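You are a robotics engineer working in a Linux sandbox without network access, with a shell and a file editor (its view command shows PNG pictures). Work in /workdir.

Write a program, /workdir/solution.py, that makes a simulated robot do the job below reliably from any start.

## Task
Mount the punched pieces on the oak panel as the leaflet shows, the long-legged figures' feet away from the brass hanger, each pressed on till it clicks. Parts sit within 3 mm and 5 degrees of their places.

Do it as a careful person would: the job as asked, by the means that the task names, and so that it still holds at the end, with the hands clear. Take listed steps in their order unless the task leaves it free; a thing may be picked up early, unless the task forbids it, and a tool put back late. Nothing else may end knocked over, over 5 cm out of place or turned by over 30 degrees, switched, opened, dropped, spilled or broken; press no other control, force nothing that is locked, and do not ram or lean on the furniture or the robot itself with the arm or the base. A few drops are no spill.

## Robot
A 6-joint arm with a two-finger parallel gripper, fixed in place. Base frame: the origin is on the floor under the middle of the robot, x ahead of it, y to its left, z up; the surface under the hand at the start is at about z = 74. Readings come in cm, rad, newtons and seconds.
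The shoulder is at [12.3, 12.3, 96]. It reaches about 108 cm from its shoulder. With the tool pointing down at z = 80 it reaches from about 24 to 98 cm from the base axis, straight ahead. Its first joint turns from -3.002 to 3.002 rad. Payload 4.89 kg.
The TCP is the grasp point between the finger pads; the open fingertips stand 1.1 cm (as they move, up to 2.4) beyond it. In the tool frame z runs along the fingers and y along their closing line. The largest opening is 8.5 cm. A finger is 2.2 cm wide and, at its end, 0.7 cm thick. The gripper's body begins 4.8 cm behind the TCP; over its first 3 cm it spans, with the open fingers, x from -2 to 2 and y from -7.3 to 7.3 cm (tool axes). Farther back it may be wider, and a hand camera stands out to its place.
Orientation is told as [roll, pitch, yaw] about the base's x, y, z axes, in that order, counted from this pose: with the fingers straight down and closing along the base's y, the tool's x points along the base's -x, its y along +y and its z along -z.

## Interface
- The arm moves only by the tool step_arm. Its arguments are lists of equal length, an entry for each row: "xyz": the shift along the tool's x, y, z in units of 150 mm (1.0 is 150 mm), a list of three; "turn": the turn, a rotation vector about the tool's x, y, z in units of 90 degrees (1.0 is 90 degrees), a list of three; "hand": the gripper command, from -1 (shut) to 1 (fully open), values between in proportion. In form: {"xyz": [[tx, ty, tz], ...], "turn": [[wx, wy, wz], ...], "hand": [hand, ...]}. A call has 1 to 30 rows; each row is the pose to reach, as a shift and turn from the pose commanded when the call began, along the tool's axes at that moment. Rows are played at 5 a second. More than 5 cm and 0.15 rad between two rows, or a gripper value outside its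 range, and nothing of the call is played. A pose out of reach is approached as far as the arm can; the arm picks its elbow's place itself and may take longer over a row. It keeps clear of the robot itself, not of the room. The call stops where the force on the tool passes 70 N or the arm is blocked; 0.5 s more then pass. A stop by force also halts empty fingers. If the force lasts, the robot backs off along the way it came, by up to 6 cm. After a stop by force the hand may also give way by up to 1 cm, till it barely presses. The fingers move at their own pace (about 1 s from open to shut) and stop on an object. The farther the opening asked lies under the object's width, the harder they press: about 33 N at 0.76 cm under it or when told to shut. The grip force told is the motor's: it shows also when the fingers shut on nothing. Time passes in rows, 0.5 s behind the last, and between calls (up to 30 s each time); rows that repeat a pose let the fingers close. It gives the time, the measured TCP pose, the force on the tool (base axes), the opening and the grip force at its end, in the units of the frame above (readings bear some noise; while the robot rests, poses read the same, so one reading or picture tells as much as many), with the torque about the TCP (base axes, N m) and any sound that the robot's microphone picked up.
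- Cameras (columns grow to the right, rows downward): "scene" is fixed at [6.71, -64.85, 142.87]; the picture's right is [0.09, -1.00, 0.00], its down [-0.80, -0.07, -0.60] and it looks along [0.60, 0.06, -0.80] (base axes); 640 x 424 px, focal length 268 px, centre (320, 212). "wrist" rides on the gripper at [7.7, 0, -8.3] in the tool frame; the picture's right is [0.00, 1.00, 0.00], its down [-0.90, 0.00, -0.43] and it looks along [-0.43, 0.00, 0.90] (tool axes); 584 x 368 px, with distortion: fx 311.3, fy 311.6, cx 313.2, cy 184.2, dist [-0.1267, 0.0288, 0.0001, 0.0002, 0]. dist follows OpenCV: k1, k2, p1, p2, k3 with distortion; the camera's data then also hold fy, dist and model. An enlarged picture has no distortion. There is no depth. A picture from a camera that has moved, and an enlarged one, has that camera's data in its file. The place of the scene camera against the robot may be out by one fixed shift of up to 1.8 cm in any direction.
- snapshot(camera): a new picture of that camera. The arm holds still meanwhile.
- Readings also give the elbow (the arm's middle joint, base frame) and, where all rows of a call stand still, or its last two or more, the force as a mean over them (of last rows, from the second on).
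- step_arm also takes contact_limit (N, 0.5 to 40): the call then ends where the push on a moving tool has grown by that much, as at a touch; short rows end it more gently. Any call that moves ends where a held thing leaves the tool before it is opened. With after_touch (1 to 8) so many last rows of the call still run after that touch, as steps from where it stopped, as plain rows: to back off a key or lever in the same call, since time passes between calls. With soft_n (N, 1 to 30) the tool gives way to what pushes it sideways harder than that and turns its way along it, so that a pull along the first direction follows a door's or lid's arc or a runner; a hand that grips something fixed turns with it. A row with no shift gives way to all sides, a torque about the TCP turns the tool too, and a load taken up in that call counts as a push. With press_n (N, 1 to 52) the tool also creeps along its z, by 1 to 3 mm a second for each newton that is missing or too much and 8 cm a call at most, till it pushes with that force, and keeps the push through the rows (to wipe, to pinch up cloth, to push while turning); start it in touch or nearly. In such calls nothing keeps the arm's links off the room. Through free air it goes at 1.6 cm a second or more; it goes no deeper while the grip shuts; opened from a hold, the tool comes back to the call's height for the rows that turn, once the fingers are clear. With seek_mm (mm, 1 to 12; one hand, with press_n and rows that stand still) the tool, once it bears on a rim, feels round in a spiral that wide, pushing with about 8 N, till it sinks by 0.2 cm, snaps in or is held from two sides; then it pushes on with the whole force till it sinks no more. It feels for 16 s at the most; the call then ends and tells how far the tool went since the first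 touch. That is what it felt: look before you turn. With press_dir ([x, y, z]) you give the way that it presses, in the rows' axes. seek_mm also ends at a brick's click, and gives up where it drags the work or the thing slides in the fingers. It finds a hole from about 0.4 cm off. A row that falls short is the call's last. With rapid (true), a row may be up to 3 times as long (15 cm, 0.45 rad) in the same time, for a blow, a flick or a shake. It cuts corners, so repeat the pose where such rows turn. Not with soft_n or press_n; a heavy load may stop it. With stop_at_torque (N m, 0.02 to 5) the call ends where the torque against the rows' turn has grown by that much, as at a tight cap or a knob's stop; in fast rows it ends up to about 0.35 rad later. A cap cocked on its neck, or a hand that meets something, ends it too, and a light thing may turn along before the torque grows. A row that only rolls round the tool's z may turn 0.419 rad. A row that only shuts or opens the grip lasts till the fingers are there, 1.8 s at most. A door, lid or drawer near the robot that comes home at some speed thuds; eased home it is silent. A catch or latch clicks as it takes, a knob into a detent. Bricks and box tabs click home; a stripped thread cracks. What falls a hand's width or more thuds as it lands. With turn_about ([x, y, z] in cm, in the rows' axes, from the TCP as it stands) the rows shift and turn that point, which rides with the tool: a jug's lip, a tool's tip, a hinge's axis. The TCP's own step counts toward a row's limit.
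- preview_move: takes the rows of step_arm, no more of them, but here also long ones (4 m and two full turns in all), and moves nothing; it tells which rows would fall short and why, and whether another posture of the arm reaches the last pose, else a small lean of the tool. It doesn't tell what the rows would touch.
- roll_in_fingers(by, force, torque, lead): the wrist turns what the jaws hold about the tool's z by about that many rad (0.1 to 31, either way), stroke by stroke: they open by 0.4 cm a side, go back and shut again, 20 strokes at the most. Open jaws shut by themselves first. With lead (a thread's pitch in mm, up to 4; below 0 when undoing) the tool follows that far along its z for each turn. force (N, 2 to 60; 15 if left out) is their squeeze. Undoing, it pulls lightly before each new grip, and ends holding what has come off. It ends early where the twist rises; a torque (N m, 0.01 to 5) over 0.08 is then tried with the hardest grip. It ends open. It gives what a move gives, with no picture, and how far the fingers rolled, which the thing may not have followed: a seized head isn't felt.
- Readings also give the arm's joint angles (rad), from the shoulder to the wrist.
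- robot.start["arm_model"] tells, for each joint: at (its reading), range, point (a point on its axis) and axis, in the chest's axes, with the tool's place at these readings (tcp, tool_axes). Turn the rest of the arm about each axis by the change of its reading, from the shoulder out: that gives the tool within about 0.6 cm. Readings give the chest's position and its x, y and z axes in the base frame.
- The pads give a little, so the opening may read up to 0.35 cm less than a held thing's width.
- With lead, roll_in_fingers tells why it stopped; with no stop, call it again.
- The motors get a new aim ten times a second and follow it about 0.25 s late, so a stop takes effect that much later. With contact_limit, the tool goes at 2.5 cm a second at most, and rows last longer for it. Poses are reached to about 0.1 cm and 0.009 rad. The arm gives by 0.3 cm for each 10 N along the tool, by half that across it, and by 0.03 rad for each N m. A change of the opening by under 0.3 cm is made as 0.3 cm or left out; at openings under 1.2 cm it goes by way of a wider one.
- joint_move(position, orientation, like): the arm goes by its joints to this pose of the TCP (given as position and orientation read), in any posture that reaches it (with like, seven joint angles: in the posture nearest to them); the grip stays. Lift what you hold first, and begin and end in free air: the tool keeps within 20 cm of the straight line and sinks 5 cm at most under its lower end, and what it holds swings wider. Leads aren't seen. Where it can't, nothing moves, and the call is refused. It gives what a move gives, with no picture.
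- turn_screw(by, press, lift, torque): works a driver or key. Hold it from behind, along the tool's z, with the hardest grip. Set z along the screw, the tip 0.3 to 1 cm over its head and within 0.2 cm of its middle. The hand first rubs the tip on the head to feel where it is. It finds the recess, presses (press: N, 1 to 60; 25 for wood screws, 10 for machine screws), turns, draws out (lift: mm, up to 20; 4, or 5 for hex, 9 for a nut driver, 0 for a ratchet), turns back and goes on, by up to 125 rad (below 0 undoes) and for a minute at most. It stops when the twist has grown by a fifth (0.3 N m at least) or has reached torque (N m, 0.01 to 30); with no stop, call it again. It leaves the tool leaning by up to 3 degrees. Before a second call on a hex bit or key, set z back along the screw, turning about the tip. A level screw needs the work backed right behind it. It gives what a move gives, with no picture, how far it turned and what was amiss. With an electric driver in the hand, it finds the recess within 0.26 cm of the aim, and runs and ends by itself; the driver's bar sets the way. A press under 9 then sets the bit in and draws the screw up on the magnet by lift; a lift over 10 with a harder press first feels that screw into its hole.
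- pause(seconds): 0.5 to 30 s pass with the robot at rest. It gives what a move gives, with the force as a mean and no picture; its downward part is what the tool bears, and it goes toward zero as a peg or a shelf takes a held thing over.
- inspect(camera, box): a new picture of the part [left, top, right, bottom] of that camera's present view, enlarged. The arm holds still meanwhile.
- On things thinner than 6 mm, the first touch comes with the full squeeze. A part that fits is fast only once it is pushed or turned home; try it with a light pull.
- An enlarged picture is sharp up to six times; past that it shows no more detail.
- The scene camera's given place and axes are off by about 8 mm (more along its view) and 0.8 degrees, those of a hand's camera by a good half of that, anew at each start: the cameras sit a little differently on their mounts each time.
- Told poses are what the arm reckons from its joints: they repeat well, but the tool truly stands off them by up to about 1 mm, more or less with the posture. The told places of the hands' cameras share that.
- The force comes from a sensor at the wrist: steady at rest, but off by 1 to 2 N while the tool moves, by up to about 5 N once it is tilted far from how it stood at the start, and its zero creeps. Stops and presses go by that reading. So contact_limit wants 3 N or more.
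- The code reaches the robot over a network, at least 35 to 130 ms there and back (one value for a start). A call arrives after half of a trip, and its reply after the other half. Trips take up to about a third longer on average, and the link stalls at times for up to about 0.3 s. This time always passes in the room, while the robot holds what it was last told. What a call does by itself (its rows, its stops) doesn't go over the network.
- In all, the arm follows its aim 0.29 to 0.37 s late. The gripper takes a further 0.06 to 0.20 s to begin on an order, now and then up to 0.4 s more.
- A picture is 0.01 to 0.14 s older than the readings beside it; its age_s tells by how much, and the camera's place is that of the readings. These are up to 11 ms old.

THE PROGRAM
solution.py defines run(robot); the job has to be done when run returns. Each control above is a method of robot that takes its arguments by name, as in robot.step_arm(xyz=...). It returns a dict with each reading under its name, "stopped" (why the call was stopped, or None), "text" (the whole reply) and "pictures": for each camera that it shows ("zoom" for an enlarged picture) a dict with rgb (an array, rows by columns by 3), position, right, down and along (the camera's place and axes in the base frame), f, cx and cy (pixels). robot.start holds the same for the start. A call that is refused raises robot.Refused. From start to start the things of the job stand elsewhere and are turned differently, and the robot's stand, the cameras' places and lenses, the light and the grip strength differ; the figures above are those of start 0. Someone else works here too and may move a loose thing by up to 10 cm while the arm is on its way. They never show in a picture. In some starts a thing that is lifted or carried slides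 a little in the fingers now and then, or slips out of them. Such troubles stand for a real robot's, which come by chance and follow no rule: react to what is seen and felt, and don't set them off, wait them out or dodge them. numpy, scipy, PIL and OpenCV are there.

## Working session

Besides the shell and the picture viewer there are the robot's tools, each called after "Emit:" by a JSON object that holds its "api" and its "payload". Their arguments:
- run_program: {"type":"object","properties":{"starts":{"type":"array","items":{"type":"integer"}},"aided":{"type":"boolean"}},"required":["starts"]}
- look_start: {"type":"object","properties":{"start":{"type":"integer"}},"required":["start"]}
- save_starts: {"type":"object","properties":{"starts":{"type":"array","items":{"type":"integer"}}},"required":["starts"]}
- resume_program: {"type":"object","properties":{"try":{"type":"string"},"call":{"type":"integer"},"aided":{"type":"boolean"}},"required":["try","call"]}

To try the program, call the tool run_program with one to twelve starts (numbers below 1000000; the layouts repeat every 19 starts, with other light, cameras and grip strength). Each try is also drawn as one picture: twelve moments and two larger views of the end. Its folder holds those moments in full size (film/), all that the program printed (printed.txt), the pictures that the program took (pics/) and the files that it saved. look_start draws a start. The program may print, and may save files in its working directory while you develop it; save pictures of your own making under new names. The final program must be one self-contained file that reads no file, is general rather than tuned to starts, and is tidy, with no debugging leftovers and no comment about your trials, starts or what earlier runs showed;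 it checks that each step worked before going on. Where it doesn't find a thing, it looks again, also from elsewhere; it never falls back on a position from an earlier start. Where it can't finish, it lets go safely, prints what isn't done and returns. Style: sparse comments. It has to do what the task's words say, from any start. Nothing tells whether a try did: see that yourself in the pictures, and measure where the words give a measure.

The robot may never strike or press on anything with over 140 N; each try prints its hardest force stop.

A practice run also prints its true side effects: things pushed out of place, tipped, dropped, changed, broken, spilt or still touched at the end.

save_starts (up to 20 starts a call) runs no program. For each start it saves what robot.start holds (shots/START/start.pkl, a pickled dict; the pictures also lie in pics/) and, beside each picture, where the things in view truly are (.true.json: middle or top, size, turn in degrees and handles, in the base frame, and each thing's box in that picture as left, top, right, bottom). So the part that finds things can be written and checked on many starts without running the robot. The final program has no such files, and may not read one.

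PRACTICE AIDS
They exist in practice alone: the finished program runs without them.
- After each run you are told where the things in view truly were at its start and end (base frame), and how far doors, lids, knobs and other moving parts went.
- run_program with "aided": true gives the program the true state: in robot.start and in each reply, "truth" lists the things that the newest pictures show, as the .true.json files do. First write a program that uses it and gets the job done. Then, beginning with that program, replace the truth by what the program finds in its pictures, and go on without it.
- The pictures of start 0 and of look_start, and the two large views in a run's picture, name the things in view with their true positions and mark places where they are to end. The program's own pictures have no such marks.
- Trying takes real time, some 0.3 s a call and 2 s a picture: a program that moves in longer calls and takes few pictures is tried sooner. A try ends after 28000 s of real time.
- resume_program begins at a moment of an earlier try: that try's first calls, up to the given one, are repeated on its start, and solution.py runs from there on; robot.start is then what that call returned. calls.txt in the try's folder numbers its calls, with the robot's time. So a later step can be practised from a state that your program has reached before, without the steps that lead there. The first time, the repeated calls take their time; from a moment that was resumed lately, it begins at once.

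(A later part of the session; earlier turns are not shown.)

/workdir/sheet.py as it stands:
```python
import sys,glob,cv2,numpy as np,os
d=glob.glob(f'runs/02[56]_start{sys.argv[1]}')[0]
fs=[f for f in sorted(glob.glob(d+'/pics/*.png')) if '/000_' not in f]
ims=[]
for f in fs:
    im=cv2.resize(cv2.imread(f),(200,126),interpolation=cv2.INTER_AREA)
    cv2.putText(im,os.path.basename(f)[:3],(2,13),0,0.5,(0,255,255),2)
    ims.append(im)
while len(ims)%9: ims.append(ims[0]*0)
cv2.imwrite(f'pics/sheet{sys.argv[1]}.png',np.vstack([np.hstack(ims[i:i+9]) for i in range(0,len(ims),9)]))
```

View /workdir/pics/sheet1012.png

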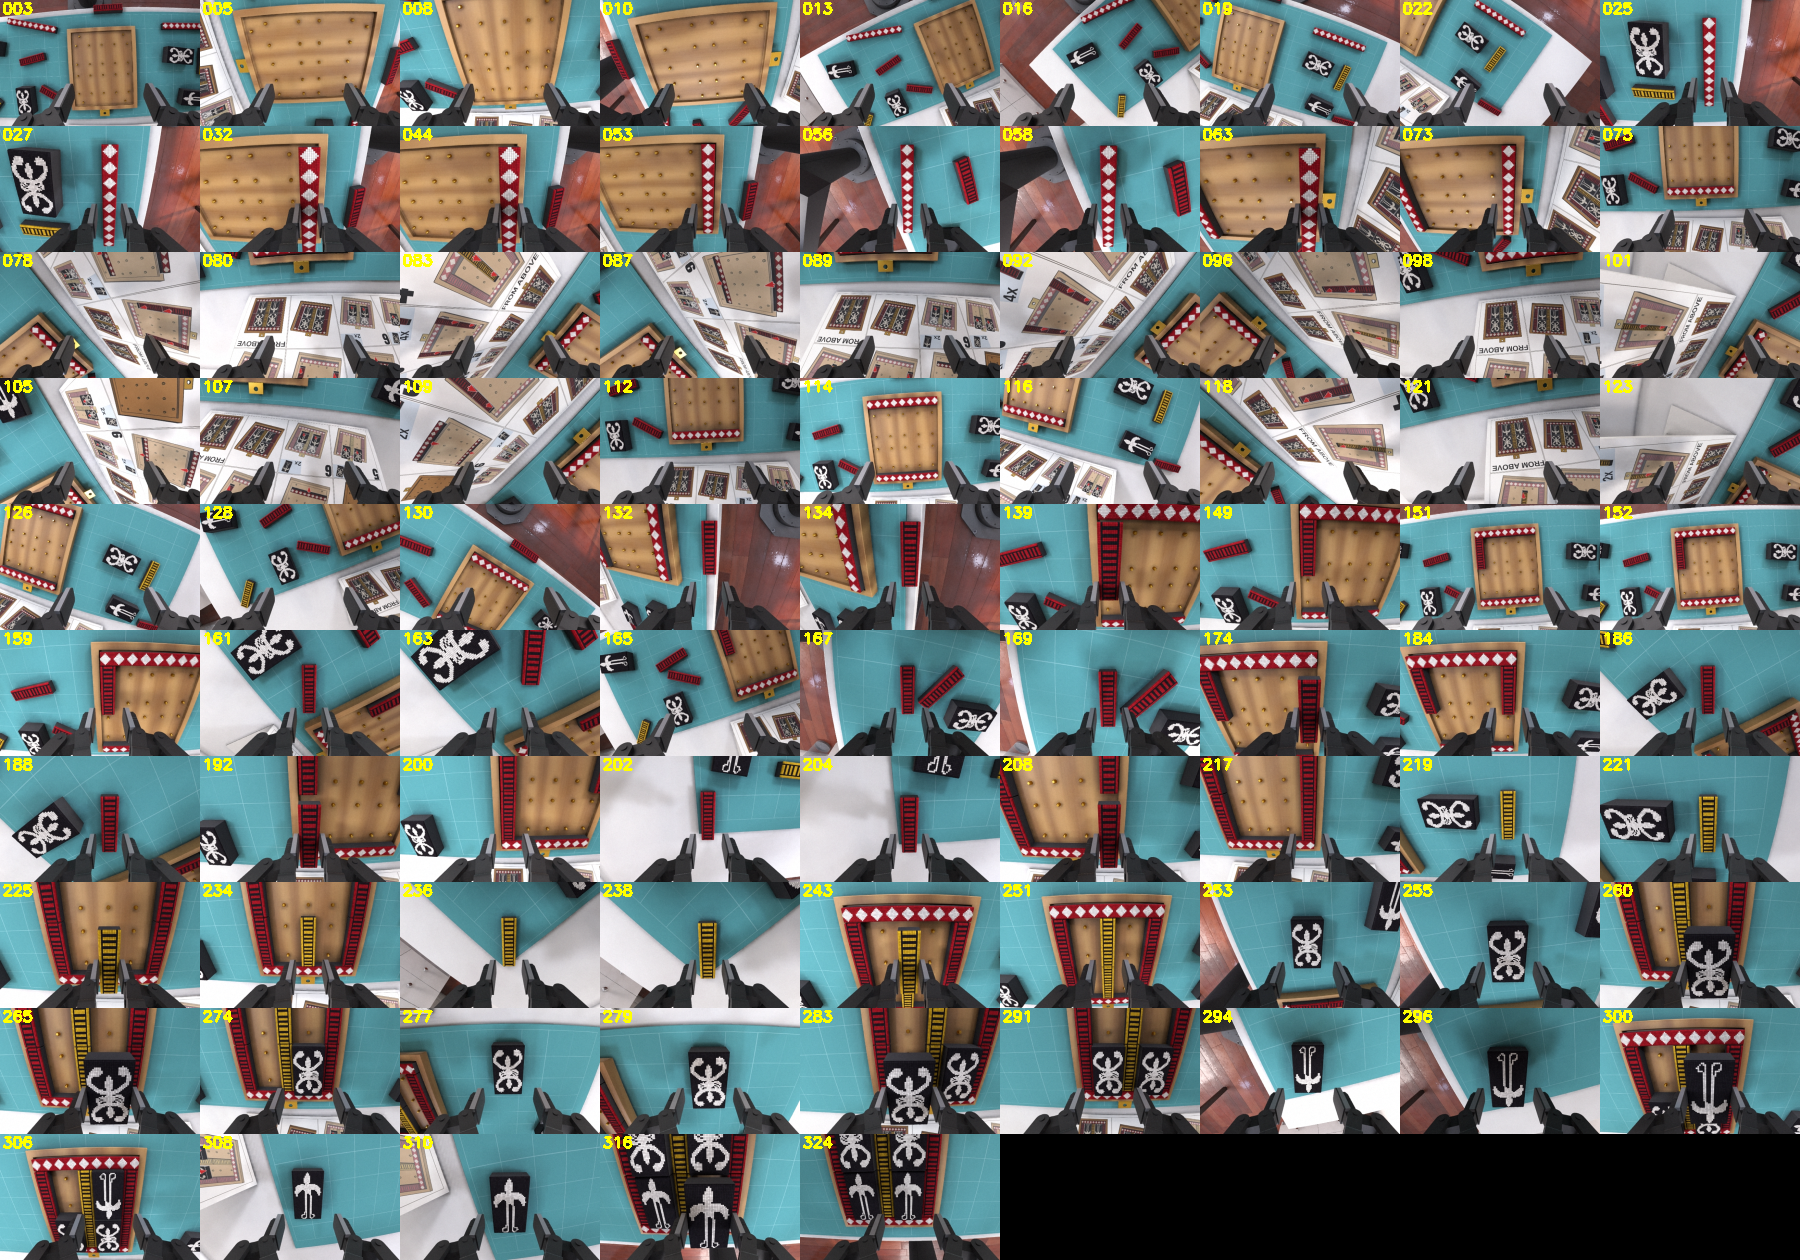

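View /workdir/pics/sheet1019.png

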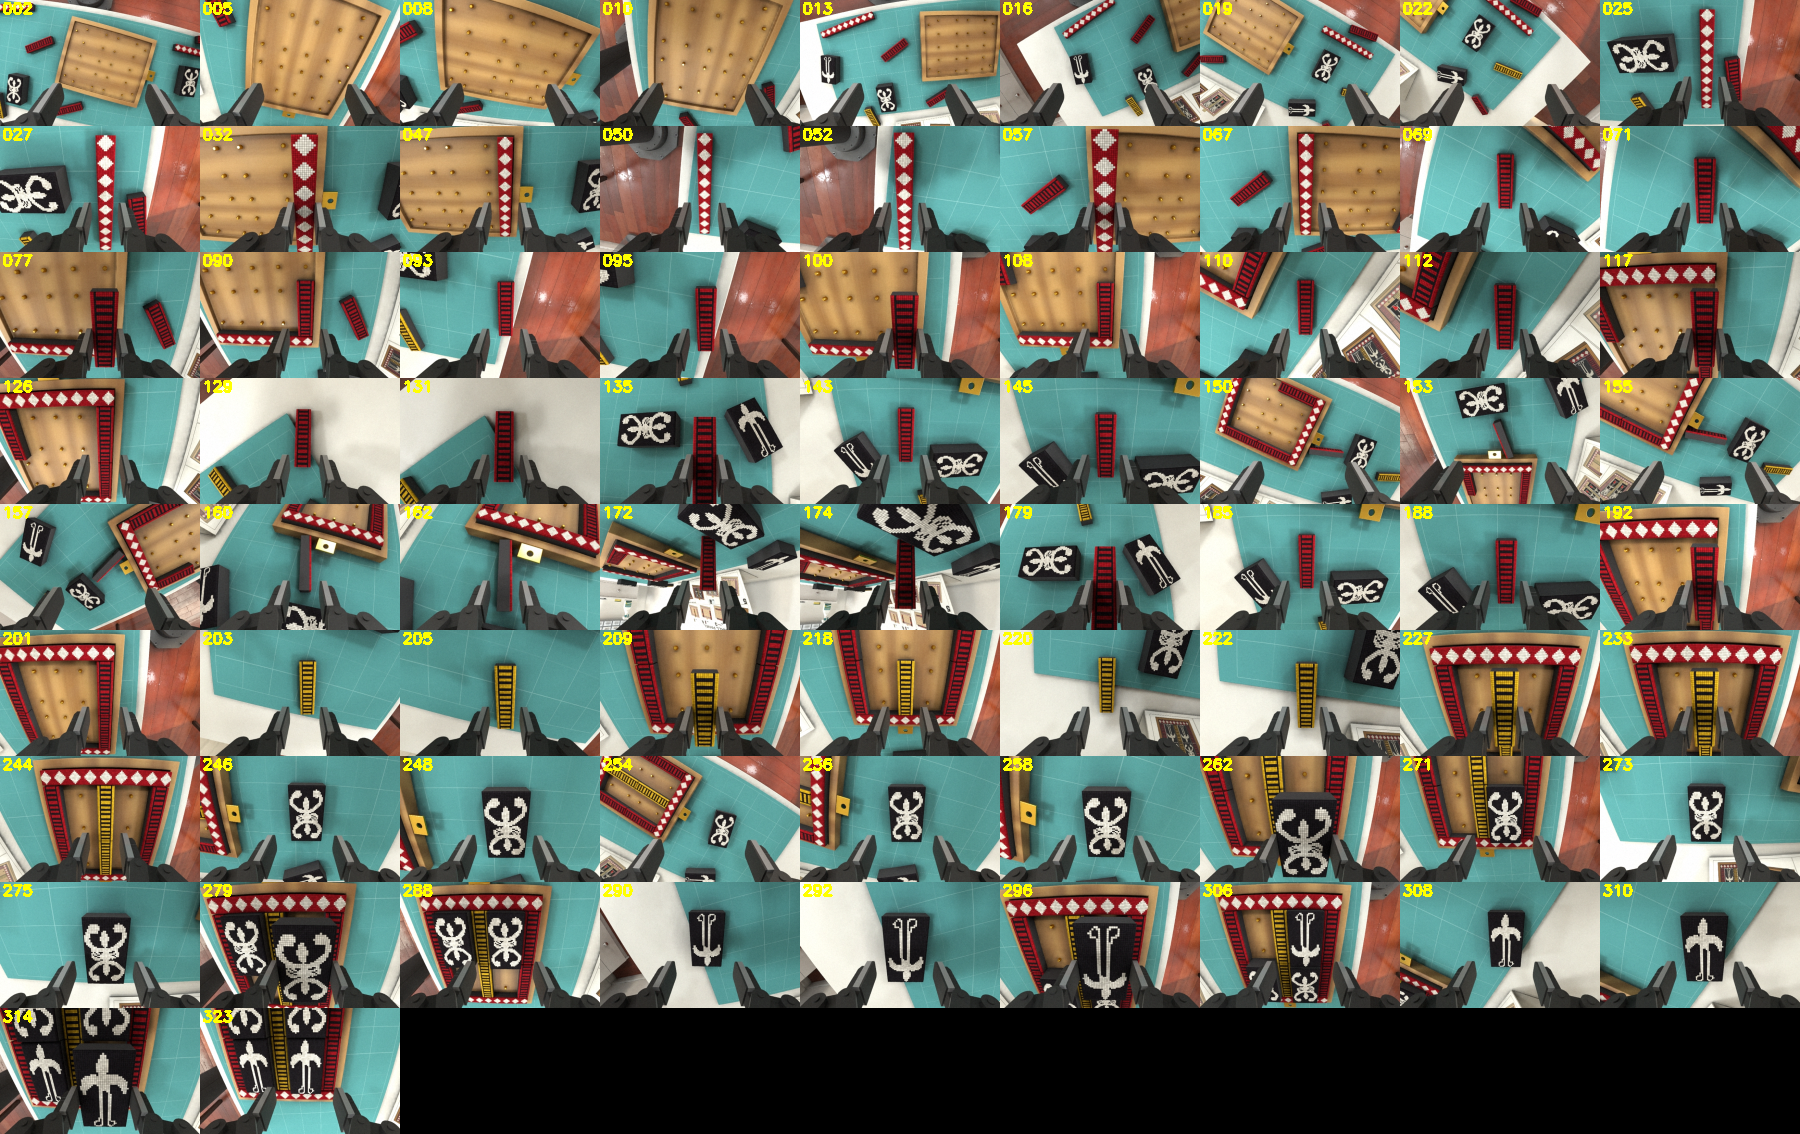

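View /workdir/pics/sheet1020.png

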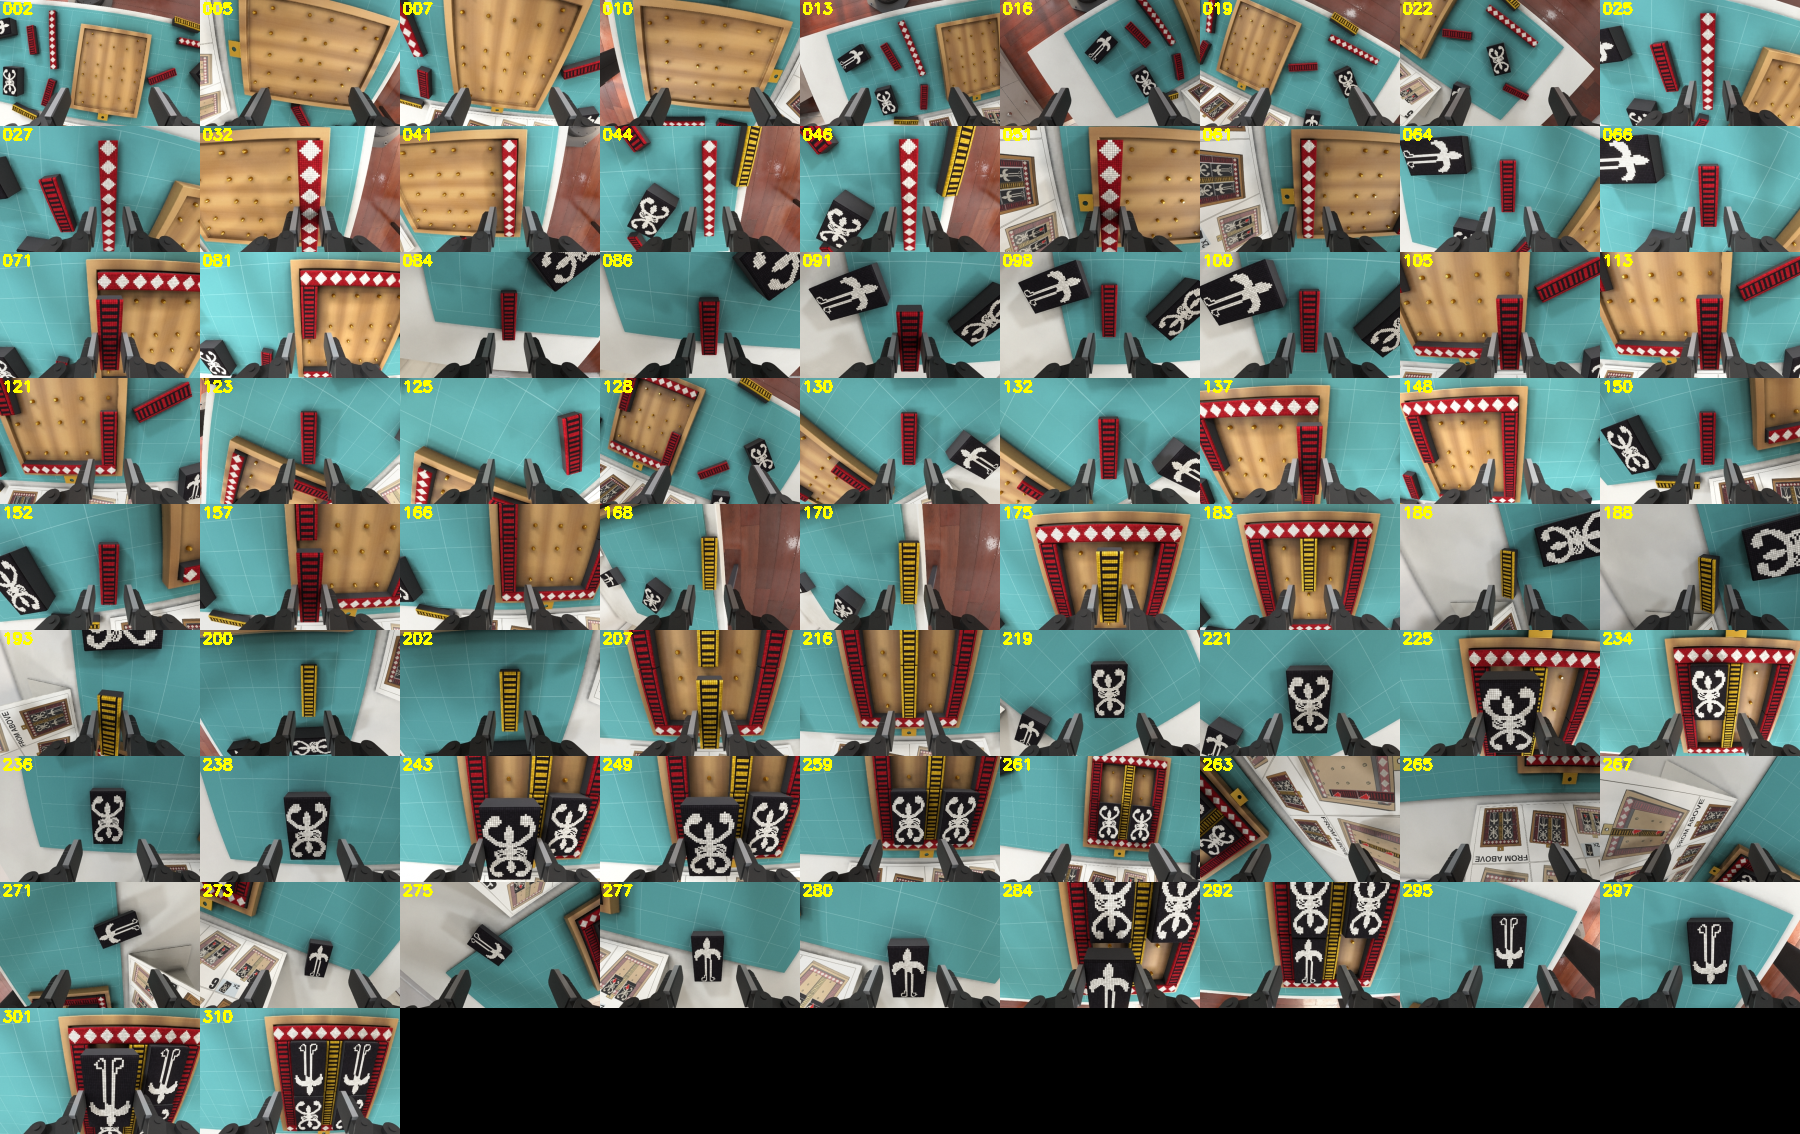

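View /workdir/pics/sheet1024.png

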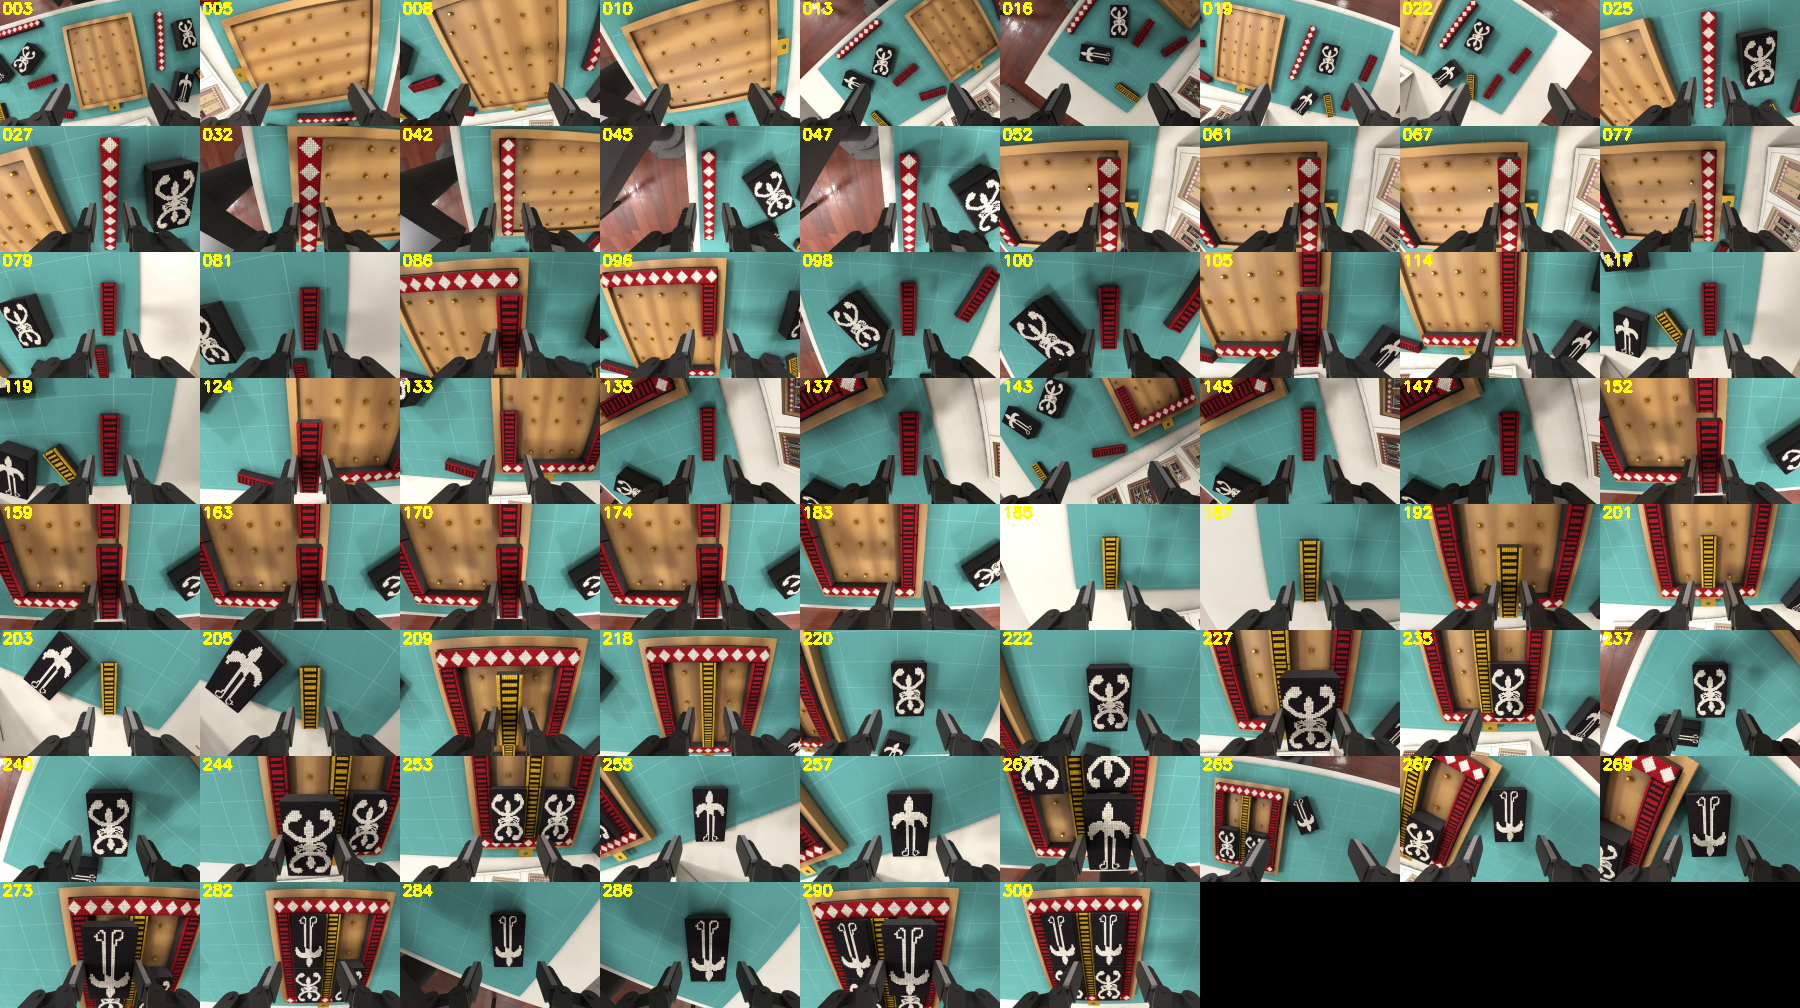

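View /workdir/pics/sheet1022.png

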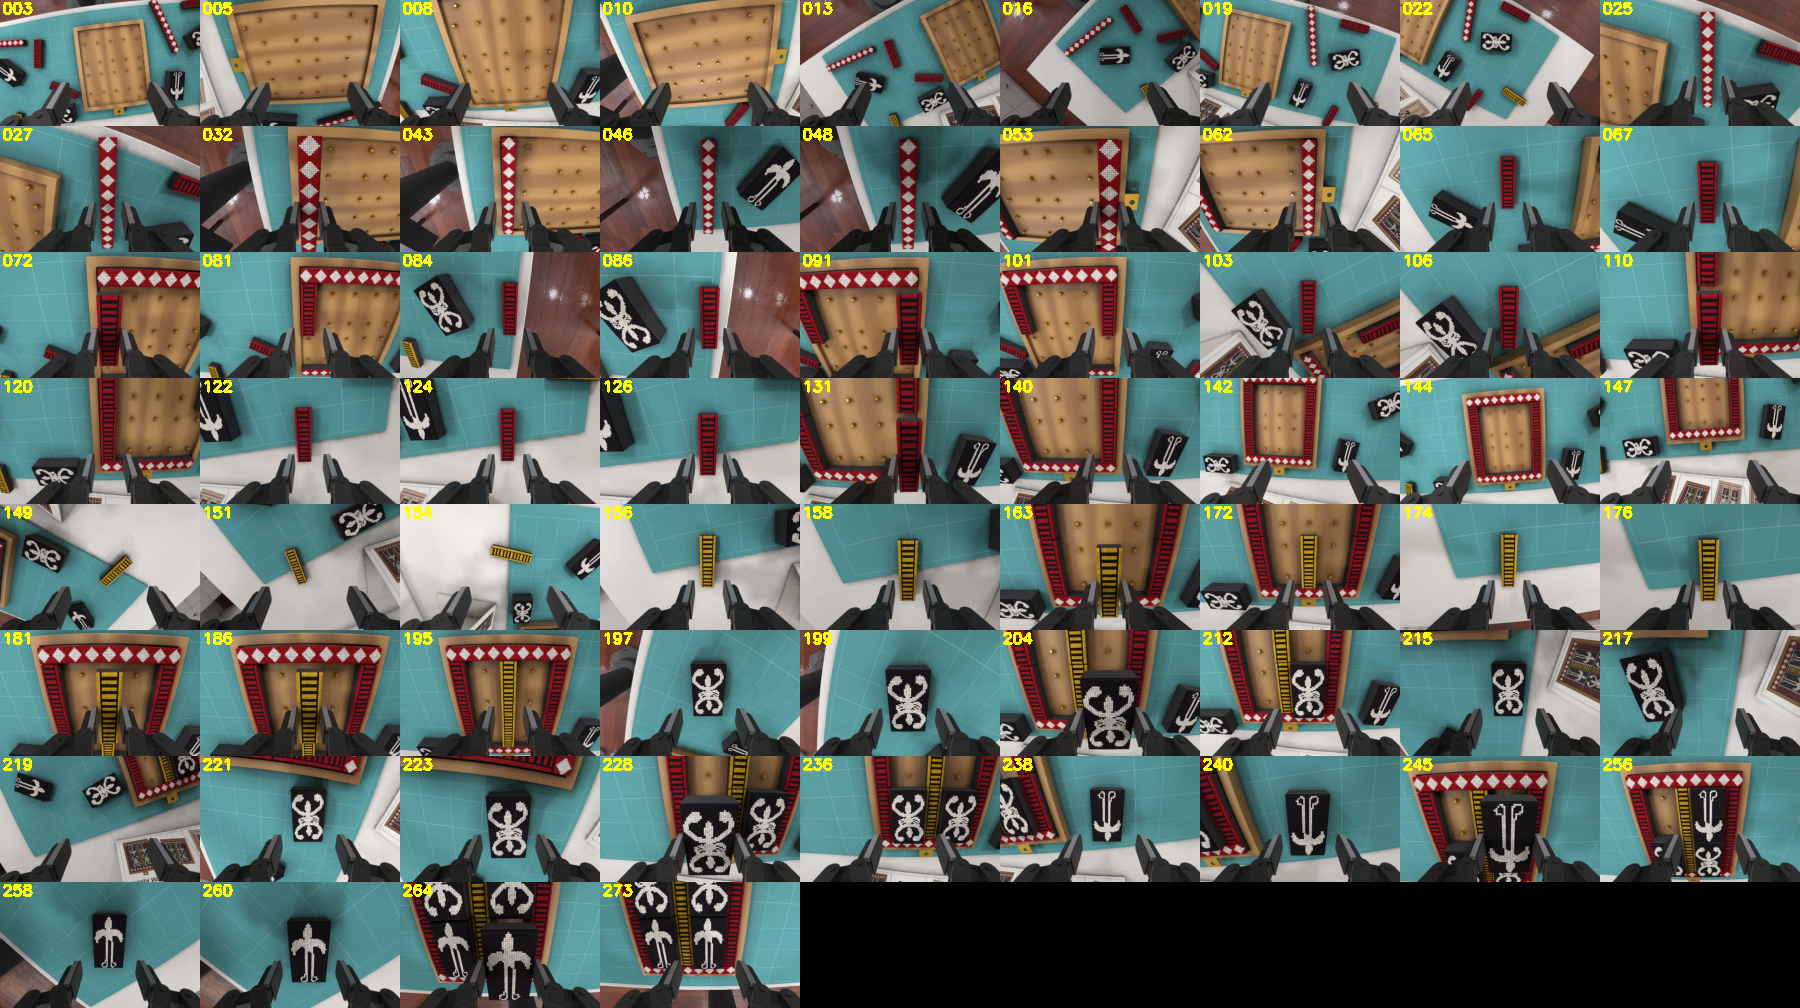

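```bash
cd /workdir && md5sum solution.py final_a.py && sed -i 's/(200,126)/(160,101)/; s/%9/%11/; s/i+9/i+11/; s/len(ims),9/len(ims),11/' sheet.py && for s in 1007 1008 1009 1010 1011 1013 1014 1015 1016 1017 1018 1021 1023 1025; do python3 sheet.py $s; done; python3 - <<'E'
import cv2,numpy as np
S=[1007,1008,1009,1010,1011,1013,1014,1015,1016,1017,1018,1021,1023,1025]
for i in range(0,14,2):
    o=[]
    for s in S[i:i+2]:
        im=cv2.imread(f'/workdir/pics/sheet{s}.png');b=np.zeros((22,im.shape[1],3),np.uint8);cv2.putText(b,f'start {s}',(2,17),0,0.6,(255,255,255),2);o+=[b,im]
    cv2.imwrite(f'/workdir/pics/pair{i//2}.png',np.vstack(o))
E
sed -n 222,236p runs/026_start1024/calls.txt
```

```text
711c177e54aa9c32694dea587ffc42a2  solution.py
711c177e54aa9c32694dea587ffc42a2  final_a.py
222 394.8 s step_arm
223 396.6 s step_arm
224 402.5 s step_arm
225 402.6 s snapshot
226 406.2 s step_arm
227 411.1 s step_arm
228 411.1 s snapshot
229 416.2 s step_arm
230 416.2 s snapshot
231 417.8 s step_arm
232 417.9 s snapshot
233 420.3 s step_arm
234 422.0 s step_arm
235 424.7 s step_arm
236 424.7 s snapshot
```

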